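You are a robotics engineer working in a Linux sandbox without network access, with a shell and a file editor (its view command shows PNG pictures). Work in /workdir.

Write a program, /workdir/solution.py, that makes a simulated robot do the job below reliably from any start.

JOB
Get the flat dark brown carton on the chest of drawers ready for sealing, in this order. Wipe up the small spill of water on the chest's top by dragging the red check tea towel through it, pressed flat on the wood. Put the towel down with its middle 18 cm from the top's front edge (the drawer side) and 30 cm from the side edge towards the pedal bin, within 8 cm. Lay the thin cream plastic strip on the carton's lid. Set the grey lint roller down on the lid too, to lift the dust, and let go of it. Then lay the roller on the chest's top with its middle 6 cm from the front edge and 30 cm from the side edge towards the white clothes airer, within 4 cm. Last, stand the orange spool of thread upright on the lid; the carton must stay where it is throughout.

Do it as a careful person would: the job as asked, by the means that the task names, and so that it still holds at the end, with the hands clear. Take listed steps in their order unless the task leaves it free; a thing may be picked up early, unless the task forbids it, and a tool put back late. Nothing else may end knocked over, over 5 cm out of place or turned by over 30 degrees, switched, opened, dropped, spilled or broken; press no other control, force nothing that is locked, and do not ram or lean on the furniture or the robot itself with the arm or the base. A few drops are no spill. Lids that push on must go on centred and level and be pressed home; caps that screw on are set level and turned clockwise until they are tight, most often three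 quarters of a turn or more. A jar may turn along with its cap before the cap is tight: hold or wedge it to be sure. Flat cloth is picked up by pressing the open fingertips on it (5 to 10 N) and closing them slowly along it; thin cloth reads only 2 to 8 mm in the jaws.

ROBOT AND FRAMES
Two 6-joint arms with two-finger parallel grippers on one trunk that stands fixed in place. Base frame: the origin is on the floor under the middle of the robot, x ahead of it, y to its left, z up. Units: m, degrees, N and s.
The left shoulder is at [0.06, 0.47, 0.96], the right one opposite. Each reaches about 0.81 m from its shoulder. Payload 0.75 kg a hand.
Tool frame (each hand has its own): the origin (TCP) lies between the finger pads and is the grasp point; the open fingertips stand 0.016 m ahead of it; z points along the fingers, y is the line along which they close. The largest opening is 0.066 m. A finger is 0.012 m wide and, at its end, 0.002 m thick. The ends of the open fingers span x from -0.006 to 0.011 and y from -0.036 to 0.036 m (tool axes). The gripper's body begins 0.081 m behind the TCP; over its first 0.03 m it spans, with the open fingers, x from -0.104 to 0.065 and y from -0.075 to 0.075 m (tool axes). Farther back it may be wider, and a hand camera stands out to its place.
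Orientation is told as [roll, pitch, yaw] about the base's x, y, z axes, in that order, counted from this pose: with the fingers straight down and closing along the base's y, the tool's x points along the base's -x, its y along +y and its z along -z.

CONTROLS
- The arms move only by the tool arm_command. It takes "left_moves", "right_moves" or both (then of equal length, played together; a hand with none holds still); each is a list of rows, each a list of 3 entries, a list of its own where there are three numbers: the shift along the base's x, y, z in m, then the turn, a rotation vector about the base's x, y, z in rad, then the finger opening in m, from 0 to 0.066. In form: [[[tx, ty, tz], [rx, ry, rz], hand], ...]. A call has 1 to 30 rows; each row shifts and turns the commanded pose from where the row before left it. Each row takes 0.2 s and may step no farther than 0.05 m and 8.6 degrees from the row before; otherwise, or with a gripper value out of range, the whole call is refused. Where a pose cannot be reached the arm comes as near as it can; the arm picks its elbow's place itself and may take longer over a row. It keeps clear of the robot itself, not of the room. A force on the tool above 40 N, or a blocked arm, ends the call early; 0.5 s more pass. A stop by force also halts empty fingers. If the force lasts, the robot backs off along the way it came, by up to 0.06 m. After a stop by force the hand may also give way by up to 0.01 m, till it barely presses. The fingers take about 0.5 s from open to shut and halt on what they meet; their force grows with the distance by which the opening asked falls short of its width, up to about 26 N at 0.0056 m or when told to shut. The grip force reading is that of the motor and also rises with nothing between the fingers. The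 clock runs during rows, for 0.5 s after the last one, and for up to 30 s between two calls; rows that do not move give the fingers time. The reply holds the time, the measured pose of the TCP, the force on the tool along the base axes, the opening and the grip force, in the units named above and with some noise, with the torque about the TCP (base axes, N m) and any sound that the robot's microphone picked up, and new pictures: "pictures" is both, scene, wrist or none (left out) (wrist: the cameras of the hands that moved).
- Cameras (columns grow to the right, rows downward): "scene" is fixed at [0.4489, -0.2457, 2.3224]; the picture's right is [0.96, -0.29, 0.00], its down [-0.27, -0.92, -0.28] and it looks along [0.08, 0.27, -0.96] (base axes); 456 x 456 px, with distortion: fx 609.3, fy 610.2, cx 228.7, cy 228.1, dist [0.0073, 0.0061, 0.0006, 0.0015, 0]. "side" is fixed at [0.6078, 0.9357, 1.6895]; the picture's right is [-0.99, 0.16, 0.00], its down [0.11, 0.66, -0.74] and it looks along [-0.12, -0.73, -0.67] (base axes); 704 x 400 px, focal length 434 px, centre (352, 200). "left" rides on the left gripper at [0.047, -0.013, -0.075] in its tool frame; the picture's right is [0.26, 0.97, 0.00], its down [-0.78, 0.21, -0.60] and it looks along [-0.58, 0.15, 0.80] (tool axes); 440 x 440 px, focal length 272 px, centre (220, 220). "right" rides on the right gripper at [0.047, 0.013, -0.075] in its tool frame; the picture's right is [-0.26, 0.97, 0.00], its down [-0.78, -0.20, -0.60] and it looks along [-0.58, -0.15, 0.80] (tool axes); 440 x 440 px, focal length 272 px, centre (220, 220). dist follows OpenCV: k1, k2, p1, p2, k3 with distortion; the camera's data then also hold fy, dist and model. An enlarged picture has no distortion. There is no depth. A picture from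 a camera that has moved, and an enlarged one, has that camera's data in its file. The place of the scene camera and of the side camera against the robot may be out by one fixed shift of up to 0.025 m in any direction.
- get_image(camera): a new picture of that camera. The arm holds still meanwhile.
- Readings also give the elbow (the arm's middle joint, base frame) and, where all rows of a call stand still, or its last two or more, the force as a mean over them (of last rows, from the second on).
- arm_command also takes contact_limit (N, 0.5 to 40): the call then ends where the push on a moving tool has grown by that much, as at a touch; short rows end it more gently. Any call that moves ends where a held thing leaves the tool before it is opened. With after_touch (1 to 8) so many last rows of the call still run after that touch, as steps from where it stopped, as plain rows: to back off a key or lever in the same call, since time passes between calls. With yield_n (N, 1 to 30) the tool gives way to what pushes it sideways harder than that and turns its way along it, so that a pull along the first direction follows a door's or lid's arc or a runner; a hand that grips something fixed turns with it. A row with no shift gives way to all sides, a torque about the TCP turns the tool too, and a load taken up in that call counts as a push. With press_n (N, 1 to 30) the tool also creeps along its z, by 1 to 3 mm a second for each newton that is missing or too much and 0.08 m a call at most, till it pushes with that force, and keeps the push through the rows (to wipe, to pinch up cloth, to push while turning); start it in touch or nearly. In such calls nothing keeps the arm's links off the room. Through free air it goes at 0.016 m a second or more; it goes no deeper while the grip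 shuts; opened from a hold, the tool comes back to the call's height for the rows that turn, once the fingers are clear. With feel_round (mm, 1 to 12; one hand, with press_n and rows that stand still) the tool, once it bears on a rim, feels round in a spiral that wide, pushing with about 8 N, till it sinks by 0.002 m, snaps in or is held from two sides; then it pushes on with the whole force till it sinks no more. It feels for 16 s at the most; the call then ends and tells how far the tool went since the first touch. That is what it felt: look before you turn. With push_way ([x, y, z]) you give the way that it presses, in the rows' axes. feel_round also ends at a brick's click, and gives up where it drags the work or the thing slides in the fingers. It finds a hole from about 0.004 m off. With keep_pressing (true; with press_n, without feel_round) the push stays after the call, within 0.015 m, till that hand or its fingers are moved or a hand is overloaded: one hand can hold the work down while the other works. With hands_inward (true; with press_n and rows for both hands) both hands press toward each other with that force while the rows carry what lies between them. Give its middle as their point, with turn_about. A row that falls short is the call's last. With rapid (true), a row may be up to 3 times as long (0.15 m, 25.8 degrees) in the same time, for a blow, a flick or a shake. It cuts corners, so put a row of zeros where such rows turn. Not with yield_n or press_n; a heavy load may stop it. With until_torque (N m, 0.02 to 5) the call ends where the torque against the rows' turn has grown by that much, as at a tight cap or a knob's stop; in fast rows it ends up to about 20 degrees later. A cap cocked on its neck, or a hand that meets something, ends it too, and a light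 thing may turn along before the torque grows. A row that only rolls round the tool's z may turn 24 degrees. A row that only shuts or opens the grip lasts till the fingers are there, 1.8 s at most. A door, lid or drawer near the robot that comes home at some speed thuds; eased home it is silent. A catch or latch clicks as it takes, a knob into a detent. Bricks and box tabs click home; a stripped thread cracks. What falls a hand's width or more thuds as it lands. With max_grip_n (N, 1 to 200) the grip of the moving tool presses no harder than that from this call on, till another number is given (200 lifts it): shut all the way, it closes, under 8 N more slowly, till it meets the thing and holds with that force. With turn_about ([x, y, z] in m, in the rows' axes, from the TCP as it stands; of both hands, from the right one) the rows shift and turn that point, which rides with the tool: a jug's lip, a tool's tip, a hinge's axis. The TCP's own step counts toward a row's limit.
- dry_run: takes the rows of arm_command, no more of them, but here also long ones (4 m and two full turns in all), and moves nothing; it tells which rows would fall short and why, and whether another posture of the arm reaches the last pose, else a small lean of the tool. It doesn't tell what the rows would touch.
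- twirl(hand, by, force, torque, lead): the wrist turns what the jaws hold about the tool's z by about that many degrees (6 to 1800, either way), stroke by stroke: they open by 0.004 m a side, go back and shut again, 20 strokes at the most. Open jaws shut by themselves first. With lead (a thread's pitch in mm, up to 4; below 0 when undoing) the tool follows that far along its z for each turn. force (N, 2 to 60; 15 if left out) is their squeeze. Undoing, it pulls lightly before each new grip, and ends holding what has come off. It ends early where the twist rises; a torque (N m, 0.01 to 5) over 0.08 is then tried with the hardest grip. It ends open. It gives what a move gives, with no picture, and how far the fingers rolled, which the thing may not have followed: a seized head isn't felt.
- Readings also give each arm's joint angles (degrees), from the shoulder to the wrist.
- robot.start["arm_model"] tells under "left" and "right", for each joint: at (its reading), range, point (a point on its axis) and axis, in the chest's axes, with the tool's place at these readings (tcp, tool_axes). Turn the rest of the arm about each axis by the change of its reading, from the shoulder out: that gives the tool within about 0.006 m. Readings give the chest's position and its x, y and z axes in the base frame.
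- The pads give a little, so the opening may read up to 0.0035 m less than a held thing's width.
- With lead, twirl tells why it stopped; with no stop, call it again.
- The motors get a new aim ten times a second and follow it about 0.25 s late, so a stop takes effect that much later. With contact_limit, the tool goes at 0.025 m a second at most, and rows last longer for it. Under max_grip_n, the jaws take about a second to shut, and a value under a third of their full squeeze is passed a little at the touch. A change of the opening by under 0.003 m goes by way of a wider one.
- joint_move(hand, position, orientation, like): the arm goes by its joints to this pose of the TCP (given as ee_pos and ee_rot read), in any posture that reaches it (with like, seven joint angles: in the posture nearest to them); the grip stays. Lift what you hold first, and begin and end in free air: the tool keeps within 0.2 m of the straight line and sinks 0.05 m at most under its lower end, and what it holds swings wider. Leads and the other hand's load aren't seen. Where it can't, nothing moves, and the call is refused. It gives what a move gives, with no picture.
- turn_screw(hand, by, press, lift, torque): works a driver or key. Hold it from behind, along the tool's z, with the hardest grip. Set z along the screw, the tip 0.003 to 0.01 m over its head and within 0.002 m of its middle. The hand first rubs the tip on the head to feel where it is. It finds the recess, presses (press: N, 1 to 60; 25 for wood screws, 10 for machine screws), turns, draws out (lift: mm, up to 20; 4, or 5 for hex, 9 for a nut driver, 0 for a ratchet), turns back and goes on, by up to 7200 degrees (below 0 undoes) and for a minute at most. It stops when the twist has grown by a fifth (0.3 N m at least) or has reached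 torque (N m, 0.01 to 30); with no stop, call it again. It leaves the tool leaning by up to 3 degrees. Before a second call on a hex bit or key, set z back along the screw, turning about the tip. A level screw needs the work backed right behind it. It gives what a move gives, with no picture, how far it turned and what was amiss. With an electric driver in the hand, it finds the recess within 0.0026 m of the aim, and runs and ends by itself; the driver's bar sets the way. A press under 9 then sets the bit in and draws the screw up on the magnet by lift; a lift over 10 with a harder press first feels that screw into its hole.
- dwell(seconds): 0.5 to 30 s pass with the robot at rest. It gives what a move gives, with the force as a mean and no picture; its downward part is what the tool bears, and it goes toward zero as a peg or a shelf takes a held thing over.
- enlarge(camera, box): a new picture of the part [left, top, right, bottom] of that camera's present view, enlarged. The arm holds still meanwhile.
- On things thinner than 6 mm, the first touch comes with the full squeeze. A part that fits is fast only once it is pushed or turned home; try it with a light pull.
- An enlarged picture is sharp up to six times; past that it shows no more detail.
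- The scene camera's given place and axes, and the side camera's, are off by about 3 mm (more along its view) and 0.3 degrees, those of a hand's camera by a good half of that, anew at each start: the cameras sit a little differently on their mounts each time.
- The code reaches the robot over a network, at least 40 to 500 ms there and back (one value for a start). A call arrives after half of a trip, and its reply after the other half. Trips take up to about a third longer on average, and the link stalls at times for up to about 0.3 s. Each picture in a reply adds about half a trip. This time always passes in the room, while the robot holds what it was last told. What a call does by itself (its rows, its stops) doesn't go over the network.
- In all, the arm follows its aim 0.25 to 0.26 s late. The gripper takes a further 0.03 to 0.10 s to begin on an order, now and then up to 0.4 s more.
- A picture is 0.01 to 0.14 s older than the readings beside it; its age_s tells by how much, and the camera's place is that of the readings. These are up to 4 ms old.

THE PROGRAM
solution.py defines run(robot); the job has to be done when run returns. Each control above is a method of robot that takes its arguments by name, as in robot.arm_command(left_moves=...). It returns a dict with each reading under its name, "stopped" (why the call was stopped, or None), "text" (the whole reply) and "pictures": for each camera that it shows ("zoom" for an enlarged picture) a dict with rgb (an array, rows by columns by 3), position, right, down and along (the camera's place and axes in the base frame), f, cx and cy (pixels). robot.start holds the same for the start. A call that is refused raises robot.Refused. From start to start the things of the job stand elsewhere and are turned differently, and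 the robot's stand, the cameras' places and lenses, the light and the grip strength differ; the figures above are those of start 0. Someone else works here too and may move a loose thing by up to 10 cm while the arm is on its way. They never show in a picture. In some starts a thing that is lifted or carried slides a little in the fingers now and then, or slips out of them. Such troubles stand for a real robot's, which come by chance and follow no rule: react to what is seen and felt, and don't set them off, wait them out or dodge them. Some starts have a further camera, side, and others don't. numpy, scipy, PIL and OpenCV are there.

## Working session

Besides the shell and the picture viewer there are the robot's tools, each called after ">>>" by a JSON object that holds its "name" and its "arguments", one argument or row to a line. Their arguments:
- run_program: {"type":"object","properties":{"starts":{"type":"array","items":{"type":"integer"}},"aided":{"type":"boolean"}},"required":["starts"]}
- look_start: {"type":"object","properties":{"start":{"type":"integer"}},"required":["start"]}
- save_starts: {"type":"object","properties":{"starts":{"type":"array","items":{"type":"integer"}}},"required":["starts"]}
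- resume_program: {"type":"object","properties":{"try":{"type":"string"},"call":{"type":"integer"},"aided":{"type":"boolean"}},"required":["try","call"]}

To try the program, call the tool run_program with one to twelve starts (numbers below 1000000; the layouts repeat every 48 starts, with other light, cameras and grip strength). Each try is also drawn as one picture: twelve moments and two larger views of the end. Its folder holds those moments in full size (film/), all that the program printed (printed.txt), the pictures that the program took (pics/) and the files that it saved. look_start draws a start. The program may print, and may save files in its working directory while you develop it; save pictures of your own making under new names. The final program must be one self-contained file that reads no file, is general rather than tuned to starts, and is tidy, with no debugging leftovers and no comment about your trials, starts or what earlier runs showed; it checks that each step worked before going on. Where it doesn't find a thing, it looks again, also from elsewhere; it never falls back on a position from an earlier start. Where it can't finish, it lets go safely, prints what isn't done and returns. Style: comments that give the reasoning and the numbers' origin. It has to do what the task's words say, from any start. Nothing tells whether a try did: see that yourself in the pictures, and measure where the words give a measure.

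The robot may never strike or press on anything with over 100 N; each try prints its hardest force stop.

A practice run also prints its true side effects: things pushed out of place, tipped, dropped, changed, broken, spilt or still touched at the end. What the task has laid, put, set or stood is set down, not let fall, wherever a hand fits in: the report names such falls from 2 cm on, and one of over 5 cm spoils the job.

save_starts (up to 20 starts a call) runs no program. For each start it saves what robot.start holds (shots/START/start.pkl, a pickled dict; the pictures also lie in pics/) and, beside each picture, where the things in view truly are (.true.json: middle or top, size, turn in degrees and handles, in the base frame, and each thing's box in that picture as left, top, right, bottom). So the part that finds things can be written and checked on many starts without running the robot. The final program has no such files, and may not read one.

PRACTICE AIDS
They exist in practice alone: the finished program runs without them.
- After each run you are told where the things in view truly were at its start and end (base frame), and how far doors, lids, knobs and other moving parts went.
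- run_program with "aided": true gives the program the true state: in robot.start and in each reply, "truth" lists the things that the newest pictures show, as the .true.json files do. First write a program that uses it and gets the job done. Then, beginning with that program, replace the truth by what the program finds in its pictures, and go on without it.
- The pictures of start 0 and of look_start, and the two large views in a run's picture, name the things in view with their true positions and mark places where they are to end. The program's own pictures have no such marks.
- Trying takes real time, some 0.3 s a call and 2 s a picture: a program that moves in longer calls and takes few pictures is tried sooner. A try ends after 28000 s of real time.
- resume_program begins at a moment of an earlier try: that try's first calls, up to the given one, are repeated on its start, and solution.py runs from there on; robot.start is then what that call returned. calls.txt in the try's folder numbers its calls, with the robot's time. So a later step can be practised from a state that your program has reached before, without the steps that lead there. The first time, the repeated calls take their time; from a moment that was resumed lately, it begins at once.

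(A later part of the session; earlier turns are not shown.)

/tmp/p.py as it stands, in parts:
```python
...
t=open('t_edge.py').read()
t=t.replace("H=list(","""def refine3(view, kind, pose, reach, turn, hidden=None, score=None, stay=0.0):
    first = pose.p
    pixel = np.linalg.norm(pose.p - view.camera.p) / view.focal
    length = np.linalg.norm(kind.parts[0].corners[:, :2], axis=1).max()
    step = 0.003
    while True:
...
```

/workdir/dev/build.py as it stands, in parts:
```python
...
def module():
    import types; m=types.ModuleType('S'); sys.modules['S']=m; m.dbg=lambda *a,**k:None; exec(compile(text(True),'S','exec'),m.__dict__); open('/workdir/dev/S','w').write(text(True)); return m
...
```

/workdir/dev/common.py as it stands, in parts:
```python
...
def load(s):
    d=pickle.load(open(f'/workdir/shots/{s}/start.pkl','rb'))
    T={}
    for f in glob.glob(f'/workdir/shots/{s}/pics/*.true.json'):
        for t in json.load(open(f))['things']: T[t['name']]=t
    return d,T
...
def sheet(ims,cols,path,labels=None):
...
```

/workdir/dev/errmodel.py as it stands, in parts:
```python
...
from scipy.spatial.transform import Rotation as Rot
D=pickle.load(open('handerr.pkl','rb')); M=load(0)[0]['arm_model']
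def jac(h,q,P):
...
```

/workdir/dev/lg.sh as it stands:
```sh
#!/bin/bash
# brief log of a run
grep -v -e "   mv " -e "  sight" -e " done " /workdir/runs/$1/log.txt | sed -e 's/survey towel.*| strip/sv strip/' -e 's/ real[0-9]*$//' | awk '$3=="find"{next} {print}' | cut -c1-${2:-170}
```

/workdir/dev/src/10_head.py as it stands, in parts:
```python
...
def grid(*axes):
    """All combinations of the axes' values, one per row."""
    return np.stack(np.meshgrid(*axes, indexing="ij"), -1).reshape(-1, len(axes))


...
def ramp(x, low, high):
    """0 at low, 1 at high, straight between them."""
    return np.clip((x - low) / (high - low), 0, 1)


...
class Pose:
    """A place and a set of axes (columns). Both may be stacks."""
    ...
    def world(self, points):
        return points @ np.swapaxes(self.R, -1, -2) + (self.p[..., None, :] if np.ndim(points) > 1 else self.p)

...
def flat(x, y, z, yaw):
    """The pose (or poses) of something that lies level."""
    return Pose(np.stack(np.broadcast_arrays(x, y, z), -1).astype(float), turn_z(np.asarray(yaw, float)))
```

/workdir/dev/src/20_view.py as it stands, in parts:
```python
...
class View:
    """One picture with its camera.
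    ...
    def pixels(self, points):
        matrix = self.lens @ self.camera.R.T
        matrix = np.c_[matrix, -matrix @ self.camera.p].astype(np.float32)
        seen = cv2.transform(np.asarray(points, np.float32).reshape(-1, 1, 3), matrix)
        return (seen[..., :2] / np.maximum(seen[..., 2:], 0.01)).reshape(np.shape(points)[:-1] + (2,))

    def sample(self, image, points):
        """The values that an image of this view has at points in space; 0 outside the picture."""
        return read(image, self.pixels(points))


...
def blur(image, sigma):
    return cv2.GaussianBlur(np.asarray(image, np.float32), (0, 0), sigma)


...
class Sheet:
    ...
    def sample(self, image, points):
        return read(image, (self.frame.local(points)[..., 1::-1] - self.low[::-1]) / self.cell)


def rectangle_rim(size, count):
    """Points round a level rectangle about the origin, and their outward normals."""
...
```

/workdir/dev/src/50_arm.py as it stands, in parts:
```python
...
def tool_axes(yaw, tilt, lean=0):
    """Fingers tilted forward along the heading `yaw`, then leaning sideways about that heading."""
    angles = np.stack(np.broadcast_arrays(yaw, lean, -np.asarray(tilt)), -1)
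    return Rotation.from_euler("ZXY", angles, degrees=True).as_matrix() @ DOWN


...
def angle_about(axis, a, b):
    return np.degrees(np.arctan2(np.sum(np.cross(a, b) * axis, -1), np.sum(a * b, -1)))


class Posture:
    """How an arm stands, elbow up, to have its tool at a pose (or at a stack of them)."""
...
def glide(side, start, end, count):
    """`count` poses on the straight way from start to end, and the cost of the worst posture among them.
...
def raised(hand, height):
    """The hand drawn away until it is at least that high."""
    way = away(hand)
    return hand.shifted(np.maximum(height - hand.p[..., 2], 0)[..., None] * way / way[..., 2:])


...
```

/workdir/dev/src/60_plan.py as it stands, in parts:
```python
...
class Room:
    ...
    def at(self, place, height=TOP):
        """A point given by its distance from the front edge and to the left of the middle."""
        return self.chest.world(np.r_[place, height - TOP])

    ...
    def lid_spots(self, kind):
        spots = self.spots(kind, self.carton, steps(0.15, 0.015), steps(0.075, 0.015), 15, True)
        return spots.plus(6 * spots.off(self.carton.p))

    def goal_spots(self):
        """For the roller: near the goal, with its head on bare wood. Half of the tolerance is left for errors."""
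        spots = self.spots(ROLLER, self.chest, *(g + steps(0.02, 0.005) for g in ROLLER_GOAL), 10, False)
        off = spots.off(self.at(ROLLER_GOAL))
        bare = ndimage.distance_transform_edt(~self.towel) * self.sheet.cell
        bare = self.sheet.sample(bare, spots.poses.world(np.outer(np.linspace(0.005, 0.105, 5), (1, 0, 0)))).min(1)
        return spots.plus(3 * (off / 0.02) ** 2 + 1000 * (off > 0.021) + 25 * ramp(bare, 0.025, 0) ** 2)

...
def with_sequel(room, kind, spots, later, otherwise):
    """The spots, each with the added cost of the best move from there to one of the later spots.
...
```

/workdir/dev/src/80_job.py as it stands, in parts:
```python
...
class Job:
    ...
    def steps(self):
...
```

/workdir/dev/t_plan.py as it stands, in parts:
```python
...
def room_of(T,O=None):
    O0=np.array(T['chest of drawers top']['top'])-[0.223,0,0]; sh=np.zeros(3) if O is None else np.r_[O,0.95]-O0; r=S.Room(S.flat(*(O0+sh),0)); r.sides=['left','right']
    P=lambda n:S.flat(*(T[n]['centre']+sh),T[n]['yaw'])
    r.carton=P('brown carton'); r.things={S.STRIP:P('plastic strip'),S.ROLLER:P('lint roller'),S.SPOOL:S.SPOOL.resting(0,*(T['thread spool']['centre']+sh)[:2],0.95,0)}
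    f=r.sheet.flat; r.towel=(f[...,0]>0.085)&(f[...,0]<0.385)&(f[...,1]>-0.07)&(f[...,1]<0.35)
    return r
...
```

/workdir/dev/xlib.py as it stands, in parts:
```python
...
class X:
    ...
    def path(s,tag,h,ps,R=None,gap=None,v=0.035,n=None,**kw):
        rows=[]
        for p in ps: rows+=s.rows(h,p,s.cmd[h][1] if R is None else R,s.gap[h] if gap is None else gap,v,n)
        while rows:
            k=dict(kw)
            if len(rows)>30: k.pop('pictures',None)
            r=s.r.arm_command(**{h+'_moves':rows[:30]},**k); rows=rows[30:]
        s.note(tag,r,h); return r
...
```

```bash
cd /workdir/dev; ./lg.sh 014_start12 150 | grep -v -e " over " -e " at off" -e "again" | tail -n +4 | sed -e 's/| spool.*//' ; grep -B8 -A2 "HITCH the left arm" ../runs/014_start12/log.txt | cut -c1-200
```

```text
 27  41.5 spill [0.06561753 0.01628685] 0.051841196 251
 27  41.5 drag left [186 -54]y-30t35r0.52 [66 21]y-56t15r0.46 [66 41]y-58t15r0.45 [66 -9]y-53t15r0.48 [66 26]y-56t15r0.46 [151 16]y-42t25r0.49
 35  66.4   pinch 0.0031
 49  86.8 sv strip [23 -211 6]y95.0 t0 | roller [70 225 26]y96.0 t0 
 49  86.8 left 0.003000773 0.0 0.0
 49  86.8 drag left [222 116]y-20t25r0.51 [176 73]y-20t20r0.50
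 57 112.8   pinch 0.0038
 67 128.8 sv strip [23 -211 6]y95.0 t0 | roller [70 225 26]y95.0 t0 
 67 128.8 plan strip left  c17 g54 x74 t50 l0 r0.44/0.58 >[201 -266 81] y135
 70 145.6   hover strip 90 0.98  moved [-3 3 -1] err[2 8 -1] -0deg tilt0
 73 149.2   hover strip 45 0.96  moved [2 -5 -2] err[4 4 -4] -0deg tilt0
 75 151.5   hover strip 18 0.95  moved [1 -2 0] err[4 2 -4] -0deg tilt0
 78 156.3   closed 0.0128 [23 -211 6]y95.0 t0
 86 167.1   down off(tool) [3 1 2] [192 -268 82]y135.0 t1
 95 182.0 sv strip [192 -268 81]y135.0 t0 | roller [70 225 26]y95.0 t0 
 95 182.0 plan roller left  c25 g65 x60 t50 l8 r0.38/0.57 >[104 -295 101] y105
 98 199.0 HITCH the left arm is held up
103 202.5 sv strip [192 -268 81]y135.0 t0 | roller [70 225 26]y95.0 t0 
103 202.5 plan roller left  c25 g66 x60 t50 l8 r0.38/0.57 >[103 -295 101] y105
106 219.6   hover roller 90 0.80  moved [5 1 1] err[9 8 0] 1deg tilt0
110 224.3   hover roller 45 0.69  moved [0 -3 -2] err[9 5 -2] 1deg tilt0
112 226.6   hover roller 18 0.87  moved [-1 4 2] err[8 9 0] 1deg tilt0
115 231.7   closed 0.051 [71 225 26]y95.0 t0
123 244.5   down off(tool) [-1 -1 3] [101 -307 101]y105.0 t1
132 258.5 sv strip [192 -268 81]y135.0 t0 | roller [101 -307 101]y105.0 t0 
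132 258.5 plan roller left  c11 g65 x65 t50 l24 r0.56/0.48 >[55 -100 25] y60
135 267.2   hover roller 90 0.75  moved [-4 5 -2] err[-0 19 -3] -1deg tilt0
139 271.9   hover roller 45 0.75  moved [-1 1 -1] err[-1 19 -3] -1deg tilt0
141 274.1   hover roller 18 0.77 (+0.03@2) moved [2 -5 1] err[1 14 -3] 2deg tilt0
144 279.3   closed 0.0506 [98 -309 101]y106.0 t7
153 291.3   down off(tool) [-2 -0 0] [43 -114 26]y59.0 t8
166 301.9 sv strip [192 -268 81]y135.0 t0 | roller [42 -115 26]y61.0 t0 
173 301.9 sv strip [192 -268 81]y135.0 t0 | roller [42 -115 26]y61.0 t0 
178 339.6 plan spool right  c2 g62 x4 t30 l0 r0.38/0.50 >[118 -310 97] y15
182 348.8   hover spool 90 0.86  moved [-9 -1 0] err[-4 12 0] tilt0
185 352.8   hover spool 45 0.84  moved [2 0 -2] err[-3 12 -2] tilt0
187 354.8   hover spool 18 0.85  moved [0 -1 -1] err[-3 11 -3] tilt0
190 359.8   closed 0.0219 [13 -360 22]y-49.0 t0
198 370.2   down off(tool) [-1 0 -1] [119 -319 101]y-34.0 t0
211 379.2 sv strip [192 -268 81]y135.0 t0 | roller [42 -115 26]y61.0 t0 
218 379.2 sv strip [192 -268 81]y135.0 t0 | roller [42 -115 26]y61.0 t0 
220 411.1 plan roller left  c2 g66 x20 t31 l8 r0.51/0.50 >[60 -100 25] y-20
224 420.8   hover roller 90 0.30  moved [0 0 0] err[122 109 0] 89deg tilt0
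224 420.8 HITCH the roller is not where it was
234 425.9 sv strip [192 -268 81]y135.0 t0 | roller [42 -115 26]y61.0 t0 
241 425.9 sv strip [192 -268 81]y135.0 t0 | roller [42 -115 26]y61.0 t0 
243 465.1 plan roller left  c2 g66 x20 t31 l8 r0.51/0.50 >[60 -100 25] y-20
247 475.2   hover roller 90 0.30 (+0.03@4) moved [0 0 0] err[122 109 1] -84deg tilt0
250 478.9   hover roller 45 0.31 (+0.04@31) moved [0 0 0] err[122 109 1] -84deg tilt0
253 482.1   hover roller 18 0.37  moved [0 0 0] err[122 109 1] -84deg tilt0
256 487.5   closed 0.0 [42 -115 26]y61.0 t0
256 487.5   LOST None
256 487.5 HITCH the roller is not in the hand
269 498.1 sv strip [192 -268 81]y135.0 t0 | roller [42 -115 26]y61.0 t0 
276 498.1 sv strip [192 -268 81]y135.0 t0 | roller [42 -115 26]y61.0 t0 
278 539.7 plan roller left RELAY c6 g66 x50 t30 l0 r0.52/0.42 >[70 260 25] y90
282 565.1   hover roller 90 0.39  moved [0 0 0] err[202 102 -1] -78deg tilt0
282 565.1 HITCH the roller is not where it was
292 570.5 sv strip [192 -268 81]y135.0 t0 | roller [42 -115 26]y61.0 t0 
299 570.5 sv strip [192 -268 81]y135.0 t0 | roller [42 -115 26]y61.0 t0 
301 612.4 plan roller left RELAY c6 g66 x60 t30 l0 r0.52/0.43 >[70 260 25] y90
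305 638.4   hover roller 90 0.36 (+0.07@92) moved [0 0 0] err[205 102 -1] -79deg tilt0
308 642.3   hover roller 45 0.32 (+0.13@75) moved [0 0 0] err[205 102 -1] -79deg tilt0
311 645.6   hover roller 18 0.30  moved [0 0 0] err[205 102 -1] -79deg tilt0
314 651.0   closed 0.0 [42 -115 26]y61.0 t0
314 651.0   LOST None
314 651.0 HITCH the roller is not in the hand
327 660.9 sv strip [192 -268 81]y135.0 t0 | roller [42 -115 26]y61.0 t0 
334 660.9 sv strip [192 -268 81]y135.0 t0 | roller [42 -115 26]y61.0 t0 
339 710.4 plan roller left  c3 g66 x36 t22 l16 r0.50/0.51 >[55 -100 25] y60
342 719.4   hover roller 90 0.88  moved [1 0 0] err[5 12 -1] -0deg tilt0
345 723.2   hover roller 45 0.90  moved [1 0 -1] err[6 12 -2] -0deg tilt0
347 725.6   hover roller 18 0.89  moved [0 -1 -1] err[6 11 -3] -0deg tilt0
350 730.7   closed 0.0499 [41 -114 26]y61.0 t0
358 739.1   down off(tool) [-1 1 -6] [47 -109 34]y60.0 t1
371 749.4 sv strip [192 -268 81]y135.0 t0 | roller [49 -110 26]y60.0 t0 
378 749.4 sv strip [192 -268 81]y135.0 t0 | roller [49 -110 26]y60.0 t0 
384 803.2 end real1454 cpu328
 94 182.0   find spool 0.32/0.87 err[5 13 0] tilt0
 95 182.0   find strip 0.51/0.94 err[1 15 0] -0deg tilt0
 95 182.0 survey towel [215 107] true [189 99 7]y t carton err[7 14 0] 0deg tilt0 [232 -294 37]y0.0 t0 | strip [192 -268 81]y135.0 t0 | roller [70 225 26]y95.0 t0 | spool [13 -361 21]y-49.0 t0 real408
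 95 182.0 done lay the strip on the lid
 95 182.0 plan roller left  c25 g65 x60 t50 l8 r0.38/0.57 >[104 -295 101] y105
 96 196.8     mv l 24 [-120 238 203] e[-153 -204 26] 92.5d F [1, -2, 5] g 0.0656 r0.457    
 97 197.8     mv l 13 [-114 246 201] e[-147 -197 24] 88.9d F [1, 0, 5] g 0.0656 r0.457    
 98 199.0     mv l 12 [-104 263 196] e[-137 -179 19] 81.5d F [1, 0, 7] g 0.0656 r0.455    
 98 199.0 HITCH the left arm is held up
 99 202.5     mv l 13 [-253 37 195] e[3 3 -5] 1.6d F [-2, 12, -9] g 0.0656 r0.490    
101 202.5   find roller 0.58/0.80 err[4 7 -1] 0deg tilt0
```

```bash
cd /workdir/dev; ./lg.sh 014_start21 150 | grep -v -e " over " -e " at off" -e "again" | tail -n +4 | head -32; grep -B7 -A4 "STOP" ../runs/014_start21/log.txt | cut -c1-200 | tail -24
```

```text
 27  40.9 spill [0.05614085 0.00984977] 0.06514034 213
 27  40.9 drag left [176 -56]y-30t40r0.55 [56 15]y-55t20r0.49 [56 35]y-57t20r0.48 [56 -15]y-52t25r0.49 [56 20]y-56t20r0.49 [141 10]y-42t30r0.52
 35  61.9   pinch 0.0026
 49  82.5 sv strip [25 -240 6]y90.0 t0 | roller [64 320 26]y99.0 t0 | spool [13 -362 21]y148.0 t0
 49  82.5 left 0.0 0.0 0.0
 49  82.5 drag left [214 106]y-20t35r0.52 [174 75]y-20t30r0.52
 56 107.5   pinch 0.0034
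 66 123.7 sv strip [25 -240 6]y90.0 t0 | roller [64 320 26]y99.0 t0 | spool [13 -362 21]y148.0 t0
 66 123.7 plan strip right  c22 g28 x-72 t55 l8 r0.41/0.56 >[306 -275 81] y45
 69 156.1   hover strip 90 0.67  moved [0 0 0] err[-3 3 0] -0deg tilt0
 69 156.1 HITCH the strip is not where it was
 76 161.1 sv strip [25 -240 6]y90.0 t0 | roller [64 320 26]y99.0 t0 | spool [13 -362 21]y148.0 t0
 76 161.1 plan strip right  c22 g28 x-71 t55 l4 r0.41/0.56 >[306 -275 81] y45
 79 177.8   hover strip 90 0.76  moved [1 6 -1] err[-2 8 -1] -1deg tilt0
 82 181.7   hover strip 45 0.43 (+0.18@35) moved [0 0 0] err[-2 8 -1] -1deg tilt0
 86 186.3   hover strip 18 0.39  moved [0 0 0] err[-2 8 -1] -1deg tilt0
 91 193.6   closed 0.0126 [27 -240 6]y90.0 t1
100 205.3   down off(tool) [-1 -1 -0] [308 -285 85]y45.0 t3
109 216.1 sv strip [309 -285 81]y45.0 t0 | roller [64 320 26]y99.0 t0 | spool [17 -371 14]y-178.0 t90
109 216.1 plan roller left  c34 g66 x60 t57 l16 r0.43/0.58 >[111 -274 101] y105
112 230.1   hover roller 90 0.84  moved [2 0 1] err[-2 7 1] 0deg tilt0
115 233.6   hover roller 45 0.97  moved [-1 2 -1] err[-2 8 0] -0deg tilt0
118 236.7   hover roller 18 0.91  moved [5 -2 0] err[3 7 0] 3deg tilt0
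123 243.8   closed 0.0507 [68 317 26]y98.0 t2
131 257.0   down off(tool) [-0 0 -0] [109 -283 101]y101.0 t3
140 266.8 sv strip [308 -284 81]y45.0 t0 | roller [109 -283 101]y100.0 t0 | spool [17 -371 14]y-178.0 t90
140 266.8 plan roller right  c15 g66 x15 t46 l24 r0.52/0.55 >[45 -95 25] y80
143 278.2   hover roller 90 0.80  moved [3 2 -2] err[-1 4 -2] -0deg tilt0
146 281.7   hover roller 45 0.73  moved [0 -2 0] err[-1 1 -2] -0deg tilt0
148 283.8   hover roller 18 0.73  moved [0 -2 1] err[-1 -0 -1] -1deg tilt0
151 288.9   closed 0.0509 [111 -282 101]y100.0 t2
159 299.6   down off(tool) [-2 1 0] [51 -94 26]y81.0 t2
 78 177.8     mv r 6 [17 -376 86] e[3 -3 6] 0.8d F [3, 0, 6] g 0.0661 r0.403    
 79 177.8   hover strip 90 0.76  moved [1 6 -1] err[-2 8 -1] -1deg tilt0
 80 180.3     mv r 3 [15 -356 66] e[-0 0 -3] 0.2d F [5, 0, 6] g 0.0276 r0.398   IN[-17 -3 130]t0y90 
 81 181.7     mv r 3 [16 -336 50] e[-1 -1 2] 0.2d F [1, -1, 7] g 0.0276 r0.397   IN[-19 -3 104]t0y90 
 82 181.7   hover strip 45 0.43 (+0.18@35) moved [0 0 0] err[-2 8 -1] -1deg tilt0
 83 183.7     mv r 3 [13 -311 44] e[-5 5 16] 1.9d F [-15, -5, 17] g 0.0283 r0.398   IN[-6 -6 81]t0y90 
 84 184.9     mv r 2 [17 -308 45] e[-2 8 16] 2.1d F [-19, -3, 26] g 0.0286 r0.400   IN[-4 -3 78]t0y90 
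 85 186.3     mv r 2 [18 -306 45] e[-1 9 17] 2.0d F [1, 2, 2] g 0.028 r0.402   IN[-3 -2 77]t0y90 STOP stopped in row 2 (right hand): the force on the tool passed its limit at 40 N (the readings are fr
 86 186.3   hover strip 18 0.39  moved [0 0 0] err[-2 8 -1] -1deg tilt0
 87 188.3     mv r 3 [17 -299 30] e[-2 4 14] 1.7d F [3, 1, 4] g 0.0279 r0.400   IN[-12 -4 62]t0y90 
 88 189.5     mv r 2 [19 -303 20] e[-1 -1 4] 0.2d F [-8, -2, 15] g 0.0282 r0.399   IN[-25 -3 60]t0y90 
 89 190.5     mv r 1 [19 -303 19] e[-0 -0 4] 0.5d F [-9, -2, 18] g 0.0283 r0.399   IN[-25 -2 60]t0y90 
```

View /workdir/runs/014_start21/film.png

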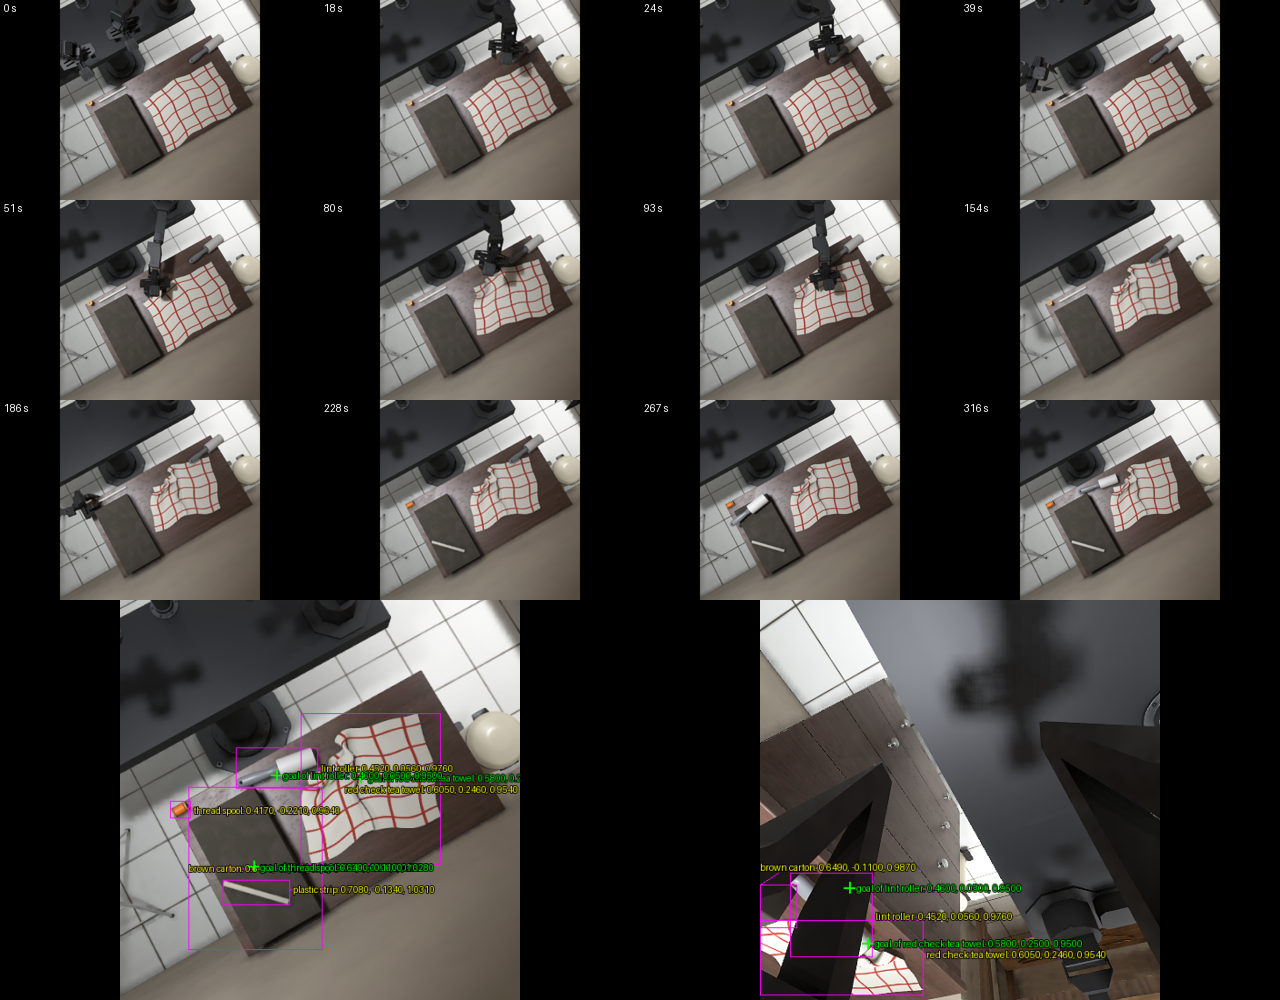

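```bash
cd /workdir/dev; cat > t_dbg.py <<'E'
from t_plan import *
import t_plan; t_plan.VERB=True
def put(r,k,u,v,z,yaw): r.things[k]=S.flat(*r.at((u/1000,v/1000),0.95+z/1000),yaw)
d,T=load(12); r=room_of(T); put(r,S.STRIP,192,-268,81,135); put(r,S.ROLLER,70,225,25.5,95)
fin=S.with_sequel(r,S.ROLLER,r.lid_spots(S.ROLLER),r.goal_spots(),40)
thing=r.things[S.ROLLER]
park=S.Pose(np.array([0.1,0.19,1.15]),S.tool_axes(-80,0))
for yaw,tilt in((95,-50),(275,50)):
  for lean in(-8,8):
    h=S.raised(S.Pose(thing.world(np.array([0.06,0,0])),S.tool_axes(yaw,tilt,lean)),S.TRAVEL)
    way,c=S.glide('left',park,h,12); P=S.Posture('left',way)
    print(yaw,tilt,lean,round(c,1),h.p.round(2)); 
    print('  bend',S.angle_about(P.wrist_hinge,P.forearm,P.fingers).round()); print('  twist',S.angle_about(P.forearm,P.hinge,P.wrist_hinge).round()); print('  roll',S.angle_about(P.fingers,P.wrist_hinge,P.jaws).round())
print(d['arm_model']['left'] if 'arm_model' in d else d.keys())
E
python t_dbg.py | cut -c1-900
```

```text
95 -50 -8 1044.7 [0.38 0.59 1.13]
  bend [110. 113. 116. 118. 120. 122. 123. 124. 124. 122. 119. 114.]
  twist [ -1.  -4.  -6.  -9. -11. -14. -17. -21. -27. -33. -40. -46.]
  roll [ -9. -15. -18. -21. -22. -23. -26. -31. -37. -44. -52. -59.]
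95 -50 8 1071.1 [0.42 0.59 1.13]
  bend [110. 114. 117. 120. 122. 125. 127. 128. 130. 129. 128. 123.]
  twist [  0.  -1.  -2.  -4.  -5.  -8. -11. -16. -22. -30. -38. -46.]
  roll [-10. -16. -20. -23. -25. -28. -33. -39. -48. -58. -68. -79.]
275 50 -8 1012.4 [0.42 0.59 1.13]
  bend [102. 100.  98.  98. 100. 103. 105. 108. 111. 114. 118. 123.]
  twist [ -1.  -4.  -9. -15. -21. -26. -30. -33. -35. -38. -42. -46.]
  roll [  6.  16.  30.  46.  62.  76.  87.  94.  99. 102. 103. 101.]
275 50 8 2.4 [0.38 0.59 1.13]
  bend [102.  99.  96.  95.  96.  98. 100. 103. 105. 107. 110. 114.]
  twist [  0.  -1.  -4.  -9. -17. -24. -30. -34. -37. -40. -43. -46.]
  roll [  5.  14.  26.  42.  61.  79.  93. 104. 111. 116. 120. 121.]
{'at': [59.8, 16.02, 0.0, 49.31, 0.03, 115.41, 59.68], 'range': [[-175.0, 175.0], [-104.0, 70.0], [0.0, 0.0], [2.0, 178.0], [-175.0, 175.0], [-105.0, 126.0], [-175.0, 175.0]], 'point': [[0.06, 0.47, -0.048], [0.06, 0.47, 0.0], [0.06, 0.47, 0.0], [0.1304, 0.349, 0.2719], [0.2218, 0.1919, 0.3554], [0.2675, 0.1133, 0.3971], [0.2668, 0.1145, 0.2924]], 'axis': [[0.0, 0.0, -1.0], [0.8643, 0.503, 0.0], [0.0, 0.0, 0.0], [0.8643, 0.503, 0.0], [-0.4571, 0.7854, -0.4173], [0.8644, 0.5028, -0.0005], [0.0069, -0.011, 0.9999]], 'slides': [False, False, False, False, False, False, False], 'tcp': [0.2662, 0.1155, 0.1974], 'tool_axes': [[-1.0, 0.0016, 0.0062], [0.0017, 0.9999, 0.011], [-0.0061, 0.011, -0.9999]]}
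```

```bash
cd /workdir/runs; for r in 01[34]_*; do echo $r $(grep -m1 -o "carton err[^t]*" $r/log.txt) $(grep -m1 -o "shift.*" $r/log.txt); done | sed 's/carton err//' | paste - - ; cat ../dev/t_chest.py | head -20
```

```text
013_start0 [-0 -2 0] 0deg shift [5 -13 0]	013_start1 [-2 1 0] 0deg shift [-9 11 0]
013_start10 [3 2 0] 0deg shift [10 -14 0]	013_start13 [-2 0 0] 0deg shift [1 20 0]
013_start6 [-1 -1 0] -0deg shift [18 10 0]	013_start7 [3 5 0] 0deg shift [19 -10 0]
014_start11 [-0 5 0] 1deg shift [5 11 0]	014_start12 [-1 13 0] 0deg shift [6 6 0]
014_start14 [0 2 0] -0deg shift [-17 10 0]	014_start17 [-1 -0 0] 0deg shift [-4 -14 0]
014_start2 [-1 1 0] -0deg shift [-14 2 0]	014_start21 [-3 2 0] -0deg shift [17 -4 0]
014_start25 [-0 -0 0] -0deg shift [-4 8 0]	014_start26 [0 -0 0] -0deg shift [-16 -6 0]
014_start31 [2 1 0] 0deg shift [-11 -8 0]	014_start35 [1 4 0] 0deg shift [-9 -15 0]
014_start8 [5 11 0] -0deg shift [17 7 0]	014_start9 [1 1 0] 0deg shift [9 12 0]
from common import *; import build,time; S=build.module()
sh=pickle.load(open('shifts.pkl','rb'))
for s in range(36):
    d,T=load(s); t=time.time(); r=S.find_chest(d['pictures']['scene'])
    if r is None: print(s,'none'); continue
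    c,mv=r; O=np.array(T['chest of drawers top']['top'])-[0.223,0,0]
    print(s,((c.p-O+sh[s])[:2]*1000).round(1),round(c.yaw,2),'dz',(mv.p[2]*1000).round(1),(sh[s][2]*1000).round(1),round(time.time()-t,2))
```

```bash
cd /workdir/dev; cat > data.py <<'E'
from common import *; import sys,build; S=build.module()
K={k.name:k for k in(S.STRIP,S.ROLLER,S.SPOOL)}; N={'strip':'plastic strip','roller':'lint roller','spool':'thread spool'}
def logs(*pats):
    for p in pats:
        for f in sorted(glob.glob(f'/workdir/runs/{p}*/log.pkl')): yield f.split('/')[3],pickle.load(open(f,'rb'))
def surveys(log):
    "(call, truth, scene picture, zooms, survey info)"
    sc=None; z=[]
    for name,n,T,r in log:
        if name=='get_image' and 'scene' in r['pictures']: sc=r['pictures']['scene']; z=[]
        elif name=='enlarge': z.append(r['pictures']['zoom'])
        elif name=='survey': yield n,T,sc,z,r
E
python - <<'E'
import sys; sys.path.insert(0,'/workdir/dev')
from data import *
ims=[]
for run,log in logs('014_start12','014_start17'):
    L=list(surveys(log))
    n,T,sc,z,r=L[0] if '17' in run else L[5]
    im=cv2.resize(sc['rgb'],None,fx=2,fy=2,interpolation=cv2.INTER_CUBIC); v=S.View(sc,S.flat(*r['move'],0)); ch=S.Pose(*r['chest'])
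    c=ch.world(np.array([[0,-.4,0],[.446,-.4,0],[.446,.4,0],[0,.4,0]])); cv2.polylines(im,[np.round(v.pixels(c)*2+.5).astype(np.int32)],True,(0,255,0),1)
    ims.append(im); print(r['move'],ch.yaw)
    zz=z[0]['rgb'] if '12' in run else z[-2]['rgb']; ims.append(cv2.resize(zz,(912,912)))
sheet([cv2.resize(i,(760,760),interpolation=cv2.INTER_AREA) for i in ims],2,'/workdir/v/t.png')
E
```

```text
[ 0.     0.    -0.017] 0.0
[ 0.  0. -0.] -0.3
```

View /workdir/v/t.png

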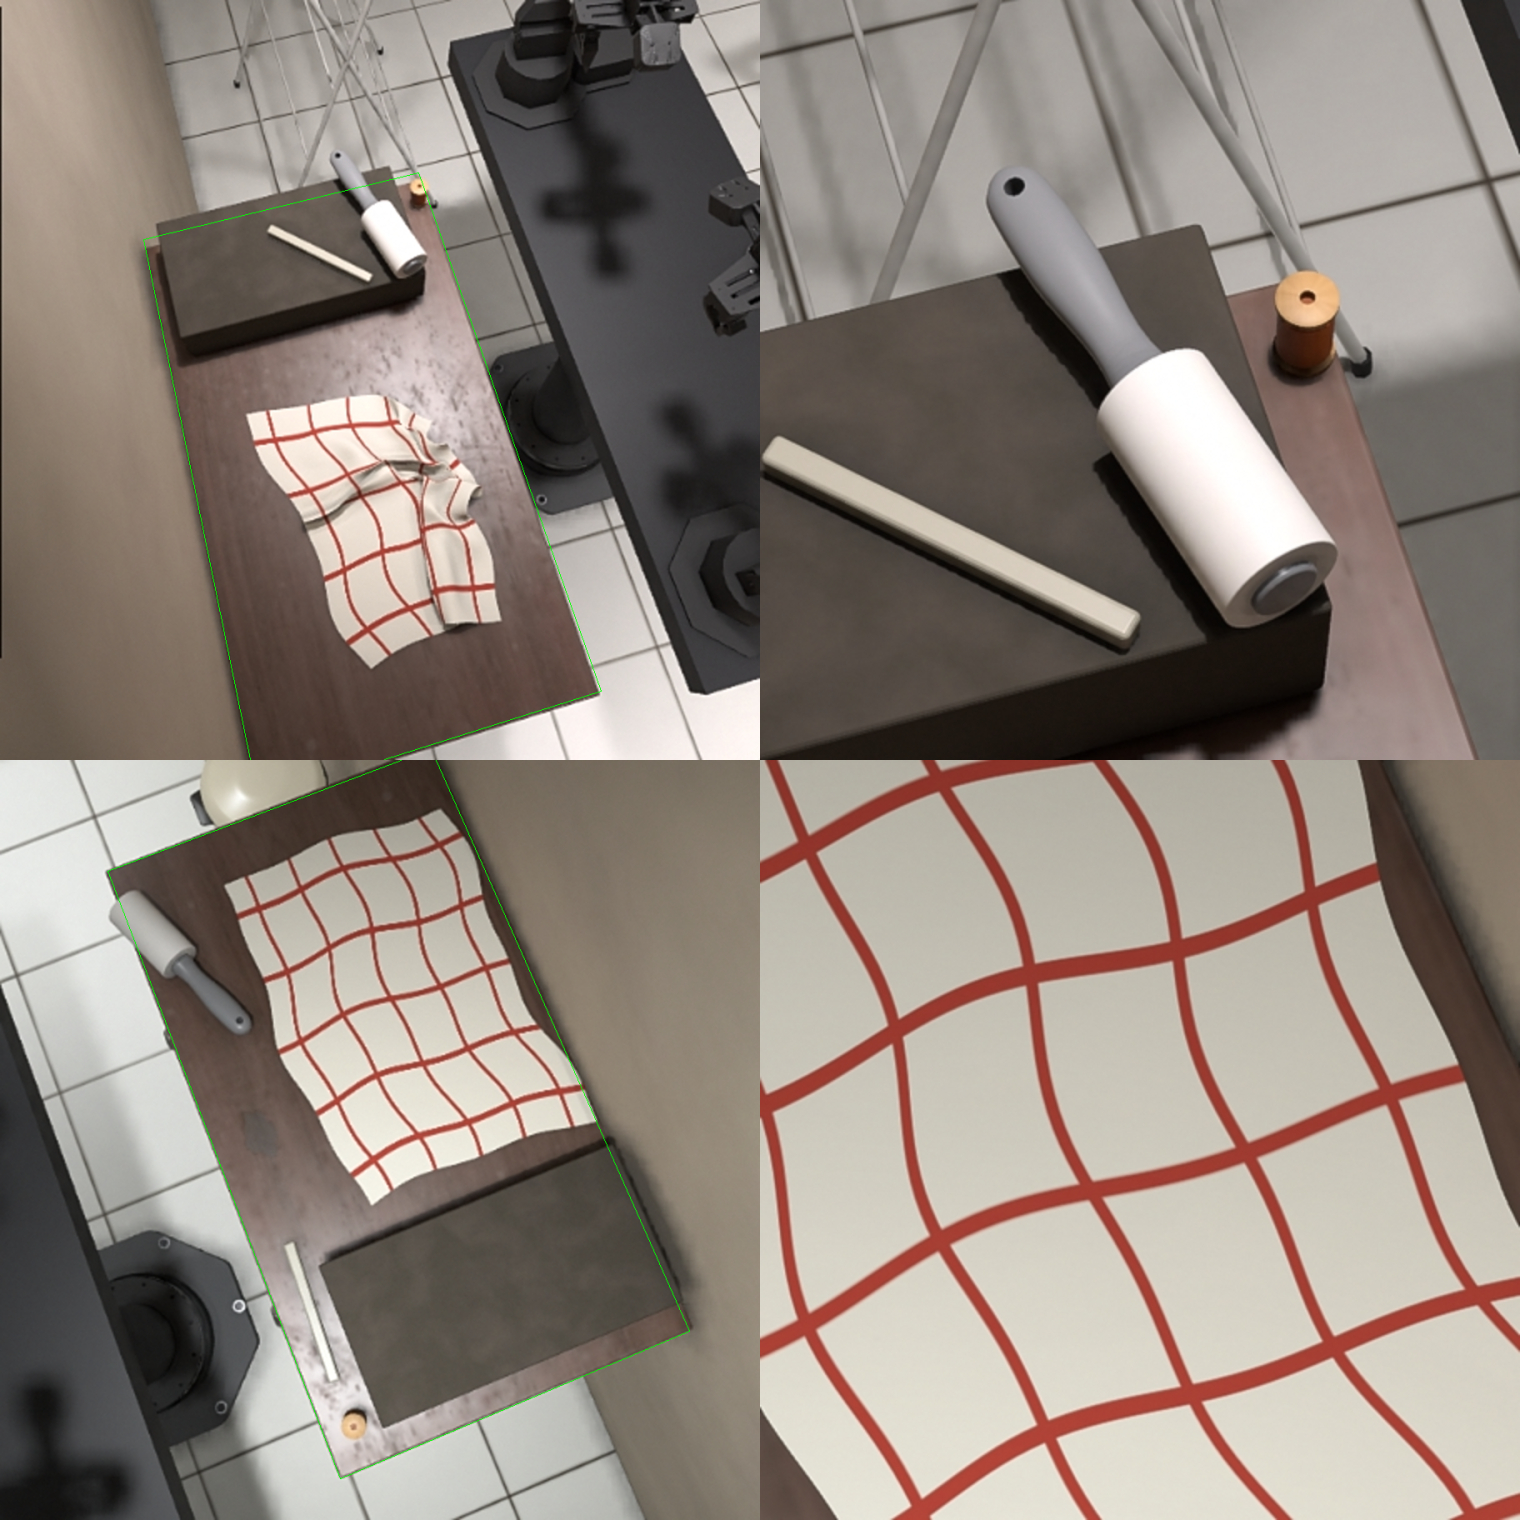

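```bash
cd /workdir/dev; cat > t_chest2.py <<'E'
from data import *; import time
sh=pickle.load(open('shifts.pkl','rb'))
def fit(picture,mode):
    view = S.View(picture); ramp=S.ramp; grid=S.grid; steps=S.steps
    red=view.colour[..., S.RED] - np.median(view.colour[..., S.RED])
    wood = ramp(red, -0.1, 0.15)
    rim, normal = S.rectangle_rim(S.CHEST, 40 if mode<2 else 100)
    def contrast(guess, width):
        top = S.flat(guess[..., 0], guess[..., 1], S.TOP + guess[..., 2], guess[..., 3])
        a,b=top.world(rim - width * normal),top.world(rim + width * normal)
        d=view.sample(wood, a) - view.sample(wood, b)
        if mode==0 or width>0.01: return d.mean(-1)
        if mode==1: return (d*np.abs(d)).mean(-1)
        return (d*W).mean(-1)
    guesses = grid(0.6 + steps(0.24, 0.02), steps(0.7, 0.02), [0], steps(6, 6)); W=1
    best = guesses[np.argmax(contrast(guesses, 0.02))]
    for width in (0.012, 0.006, 0.003, 0.002):
        if mode>=2 and width<0.01:
            # rim points with plain wood well inside them and none well outside
            top=S.flat(best[0],best[1],S.TOP+best[2],best[3]); smooth=S.blur(red,1.5)
            inside=view.sample(smooth,top.world(rim-0.018*normal)); outside=view.sample(smooth,top.world(rim+0.018*normal))
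            W=ramp(inside-outside,0.04,0.08)*(view.sample(np.ones(view.shape),top.world(rim+0.018*normal))>0.99)
            if mode==3: W=W/np.repeat(np.maximum(W.reshape(4,-1).mean(1),0.15),100)
        guesses = best + grid(*[steps(width * 1.5, width / 2)] * 2, steps(width * (2 if mode<2 else 3), width), steps(200 * width, 100 * width))
        best = guesses[np.argmax(contrast(guesses, width))]
    return best
R={m:[] for m in range(4)}
for s in range(36):
    d,T=load(s); C=np.array(T['chest of drawers top']['top'])
    for m in R:
        b=fit(d['pictures']['scene'],m); R[m].append(np.r_[(b[:2]-C[:2]+sh[s][:2])*1000,(-b[2]-sh[s][2])*1000,b[3]])
for m in R:
    E=np.array(R[m]); print(m,'mean',E.mean(0).round(1),'sd',E.std(0).round(1),'max',np.abs(E).max(0).round(1),np.abs(E).argmax(0))
print((np.array([sh[s] for s in range(36)])[:,2]*1000).round())
E
python t_chest2.py
```

```text
0 mean [ 0.8  2.2 -2.4 -0. ] sd [ 0.8 15.9  4.   0.2] max [ 2.3 96.1 18.   0.5] [1 3 8 2]
1 mean [ 1.1  1.8 -2.1  0.1] sd [ 0.9 15.   4.6  0.2] max [ 3.3 90.1 19.   0.5] [9 3 8 9]
2 mean [ 0.9 -0.4 -1.8  0.1] sd [0.8 0.8 3.5 0.2] max [ 2.4  2.3 16.2  0.3] [18 33 33  1]
3 mean [ 1.4 -0.1 -0.6  0.1] sd [0.9 1.1 4.2 0.2] max [ 4.9  5.2 16.2  0.4] [35 35 33  5]
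[ 7. 11. 13.  2.  7. 10.  9.  2.  5.  9.  2.  3. -5.  5. 14.  9.  6.  1.
 11.  7.  7. 10.  3. 13. 14. 11.  7.  7.  6.  9.  7.  7.  1.  9. -5. -5.]
```

```bash
cd /workdir/dev; cat >> t_chest2.py <<'E'
print(np.array(R[2])[:,2].round().astype(int).tolist())
ims=[]
for s in np.argsort(-np.abs(np.array(R[2])[:,2]))[:4]:
    d,T=load(s); sc=d['pictures']['scene']; b=fit(sc,2); v=S.View(sc); red=v.colour[...,1]-np.median(v.colour[...,1])
    im=cv2.resize(np.dstack([S.ramp(red,-0.1,0.15)*255]*3).astype(np.uint8),None,fx=1.5,fy=1.5,interpolation=cv2.INTER_NEAREST)
    c=S.flat(b[0],b[1],.95+b[2],b[3]).world(np.array([[-.223,-.4,0],[.223,-.4,0],[.223,.4,0],[-.223,.4,0]])); cv2.polylines(im,[np.round(v.pixels(c)*1.5+.25).astype(np.int32)],True,(0,255,0),1); ims.append(im); print(s)
sheet(ims,2,'/workdir/v/t.png')
E
sed -i 's/^R={m:\[\] for m in range(4)}/R={2:[]}/' t_chest2.py; python t_chest2.py
```

```text
2 mean [ 0.9 -0.4 -1.8  0.1] sd [0.8 0.8 3.5 0.2] max [ 2.4  2.3 16.2  0.3] [18 33 33  1]
[ 7. 11. 13.  2.  7. 10.  9.  2.  5.  9.  2.  3. -5.  5. 14.  9.  6.  1.
 11.  7.  7. 10.  3. 13. 14. 11.  7.  7.  6.  9.  7.  7.  1.  9. -5. -5.]
[1, -2, -1, -5, -1, 1, 0, 2, -11, 0, 0, -3, -7, 0, -2, 0, 0, 1, -3, -1, -1, -1, -2, 1, 1, -2, -1, -1, 0, 0, -1, -7, -1, -16, -2, -1]
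33
8
31
12
```

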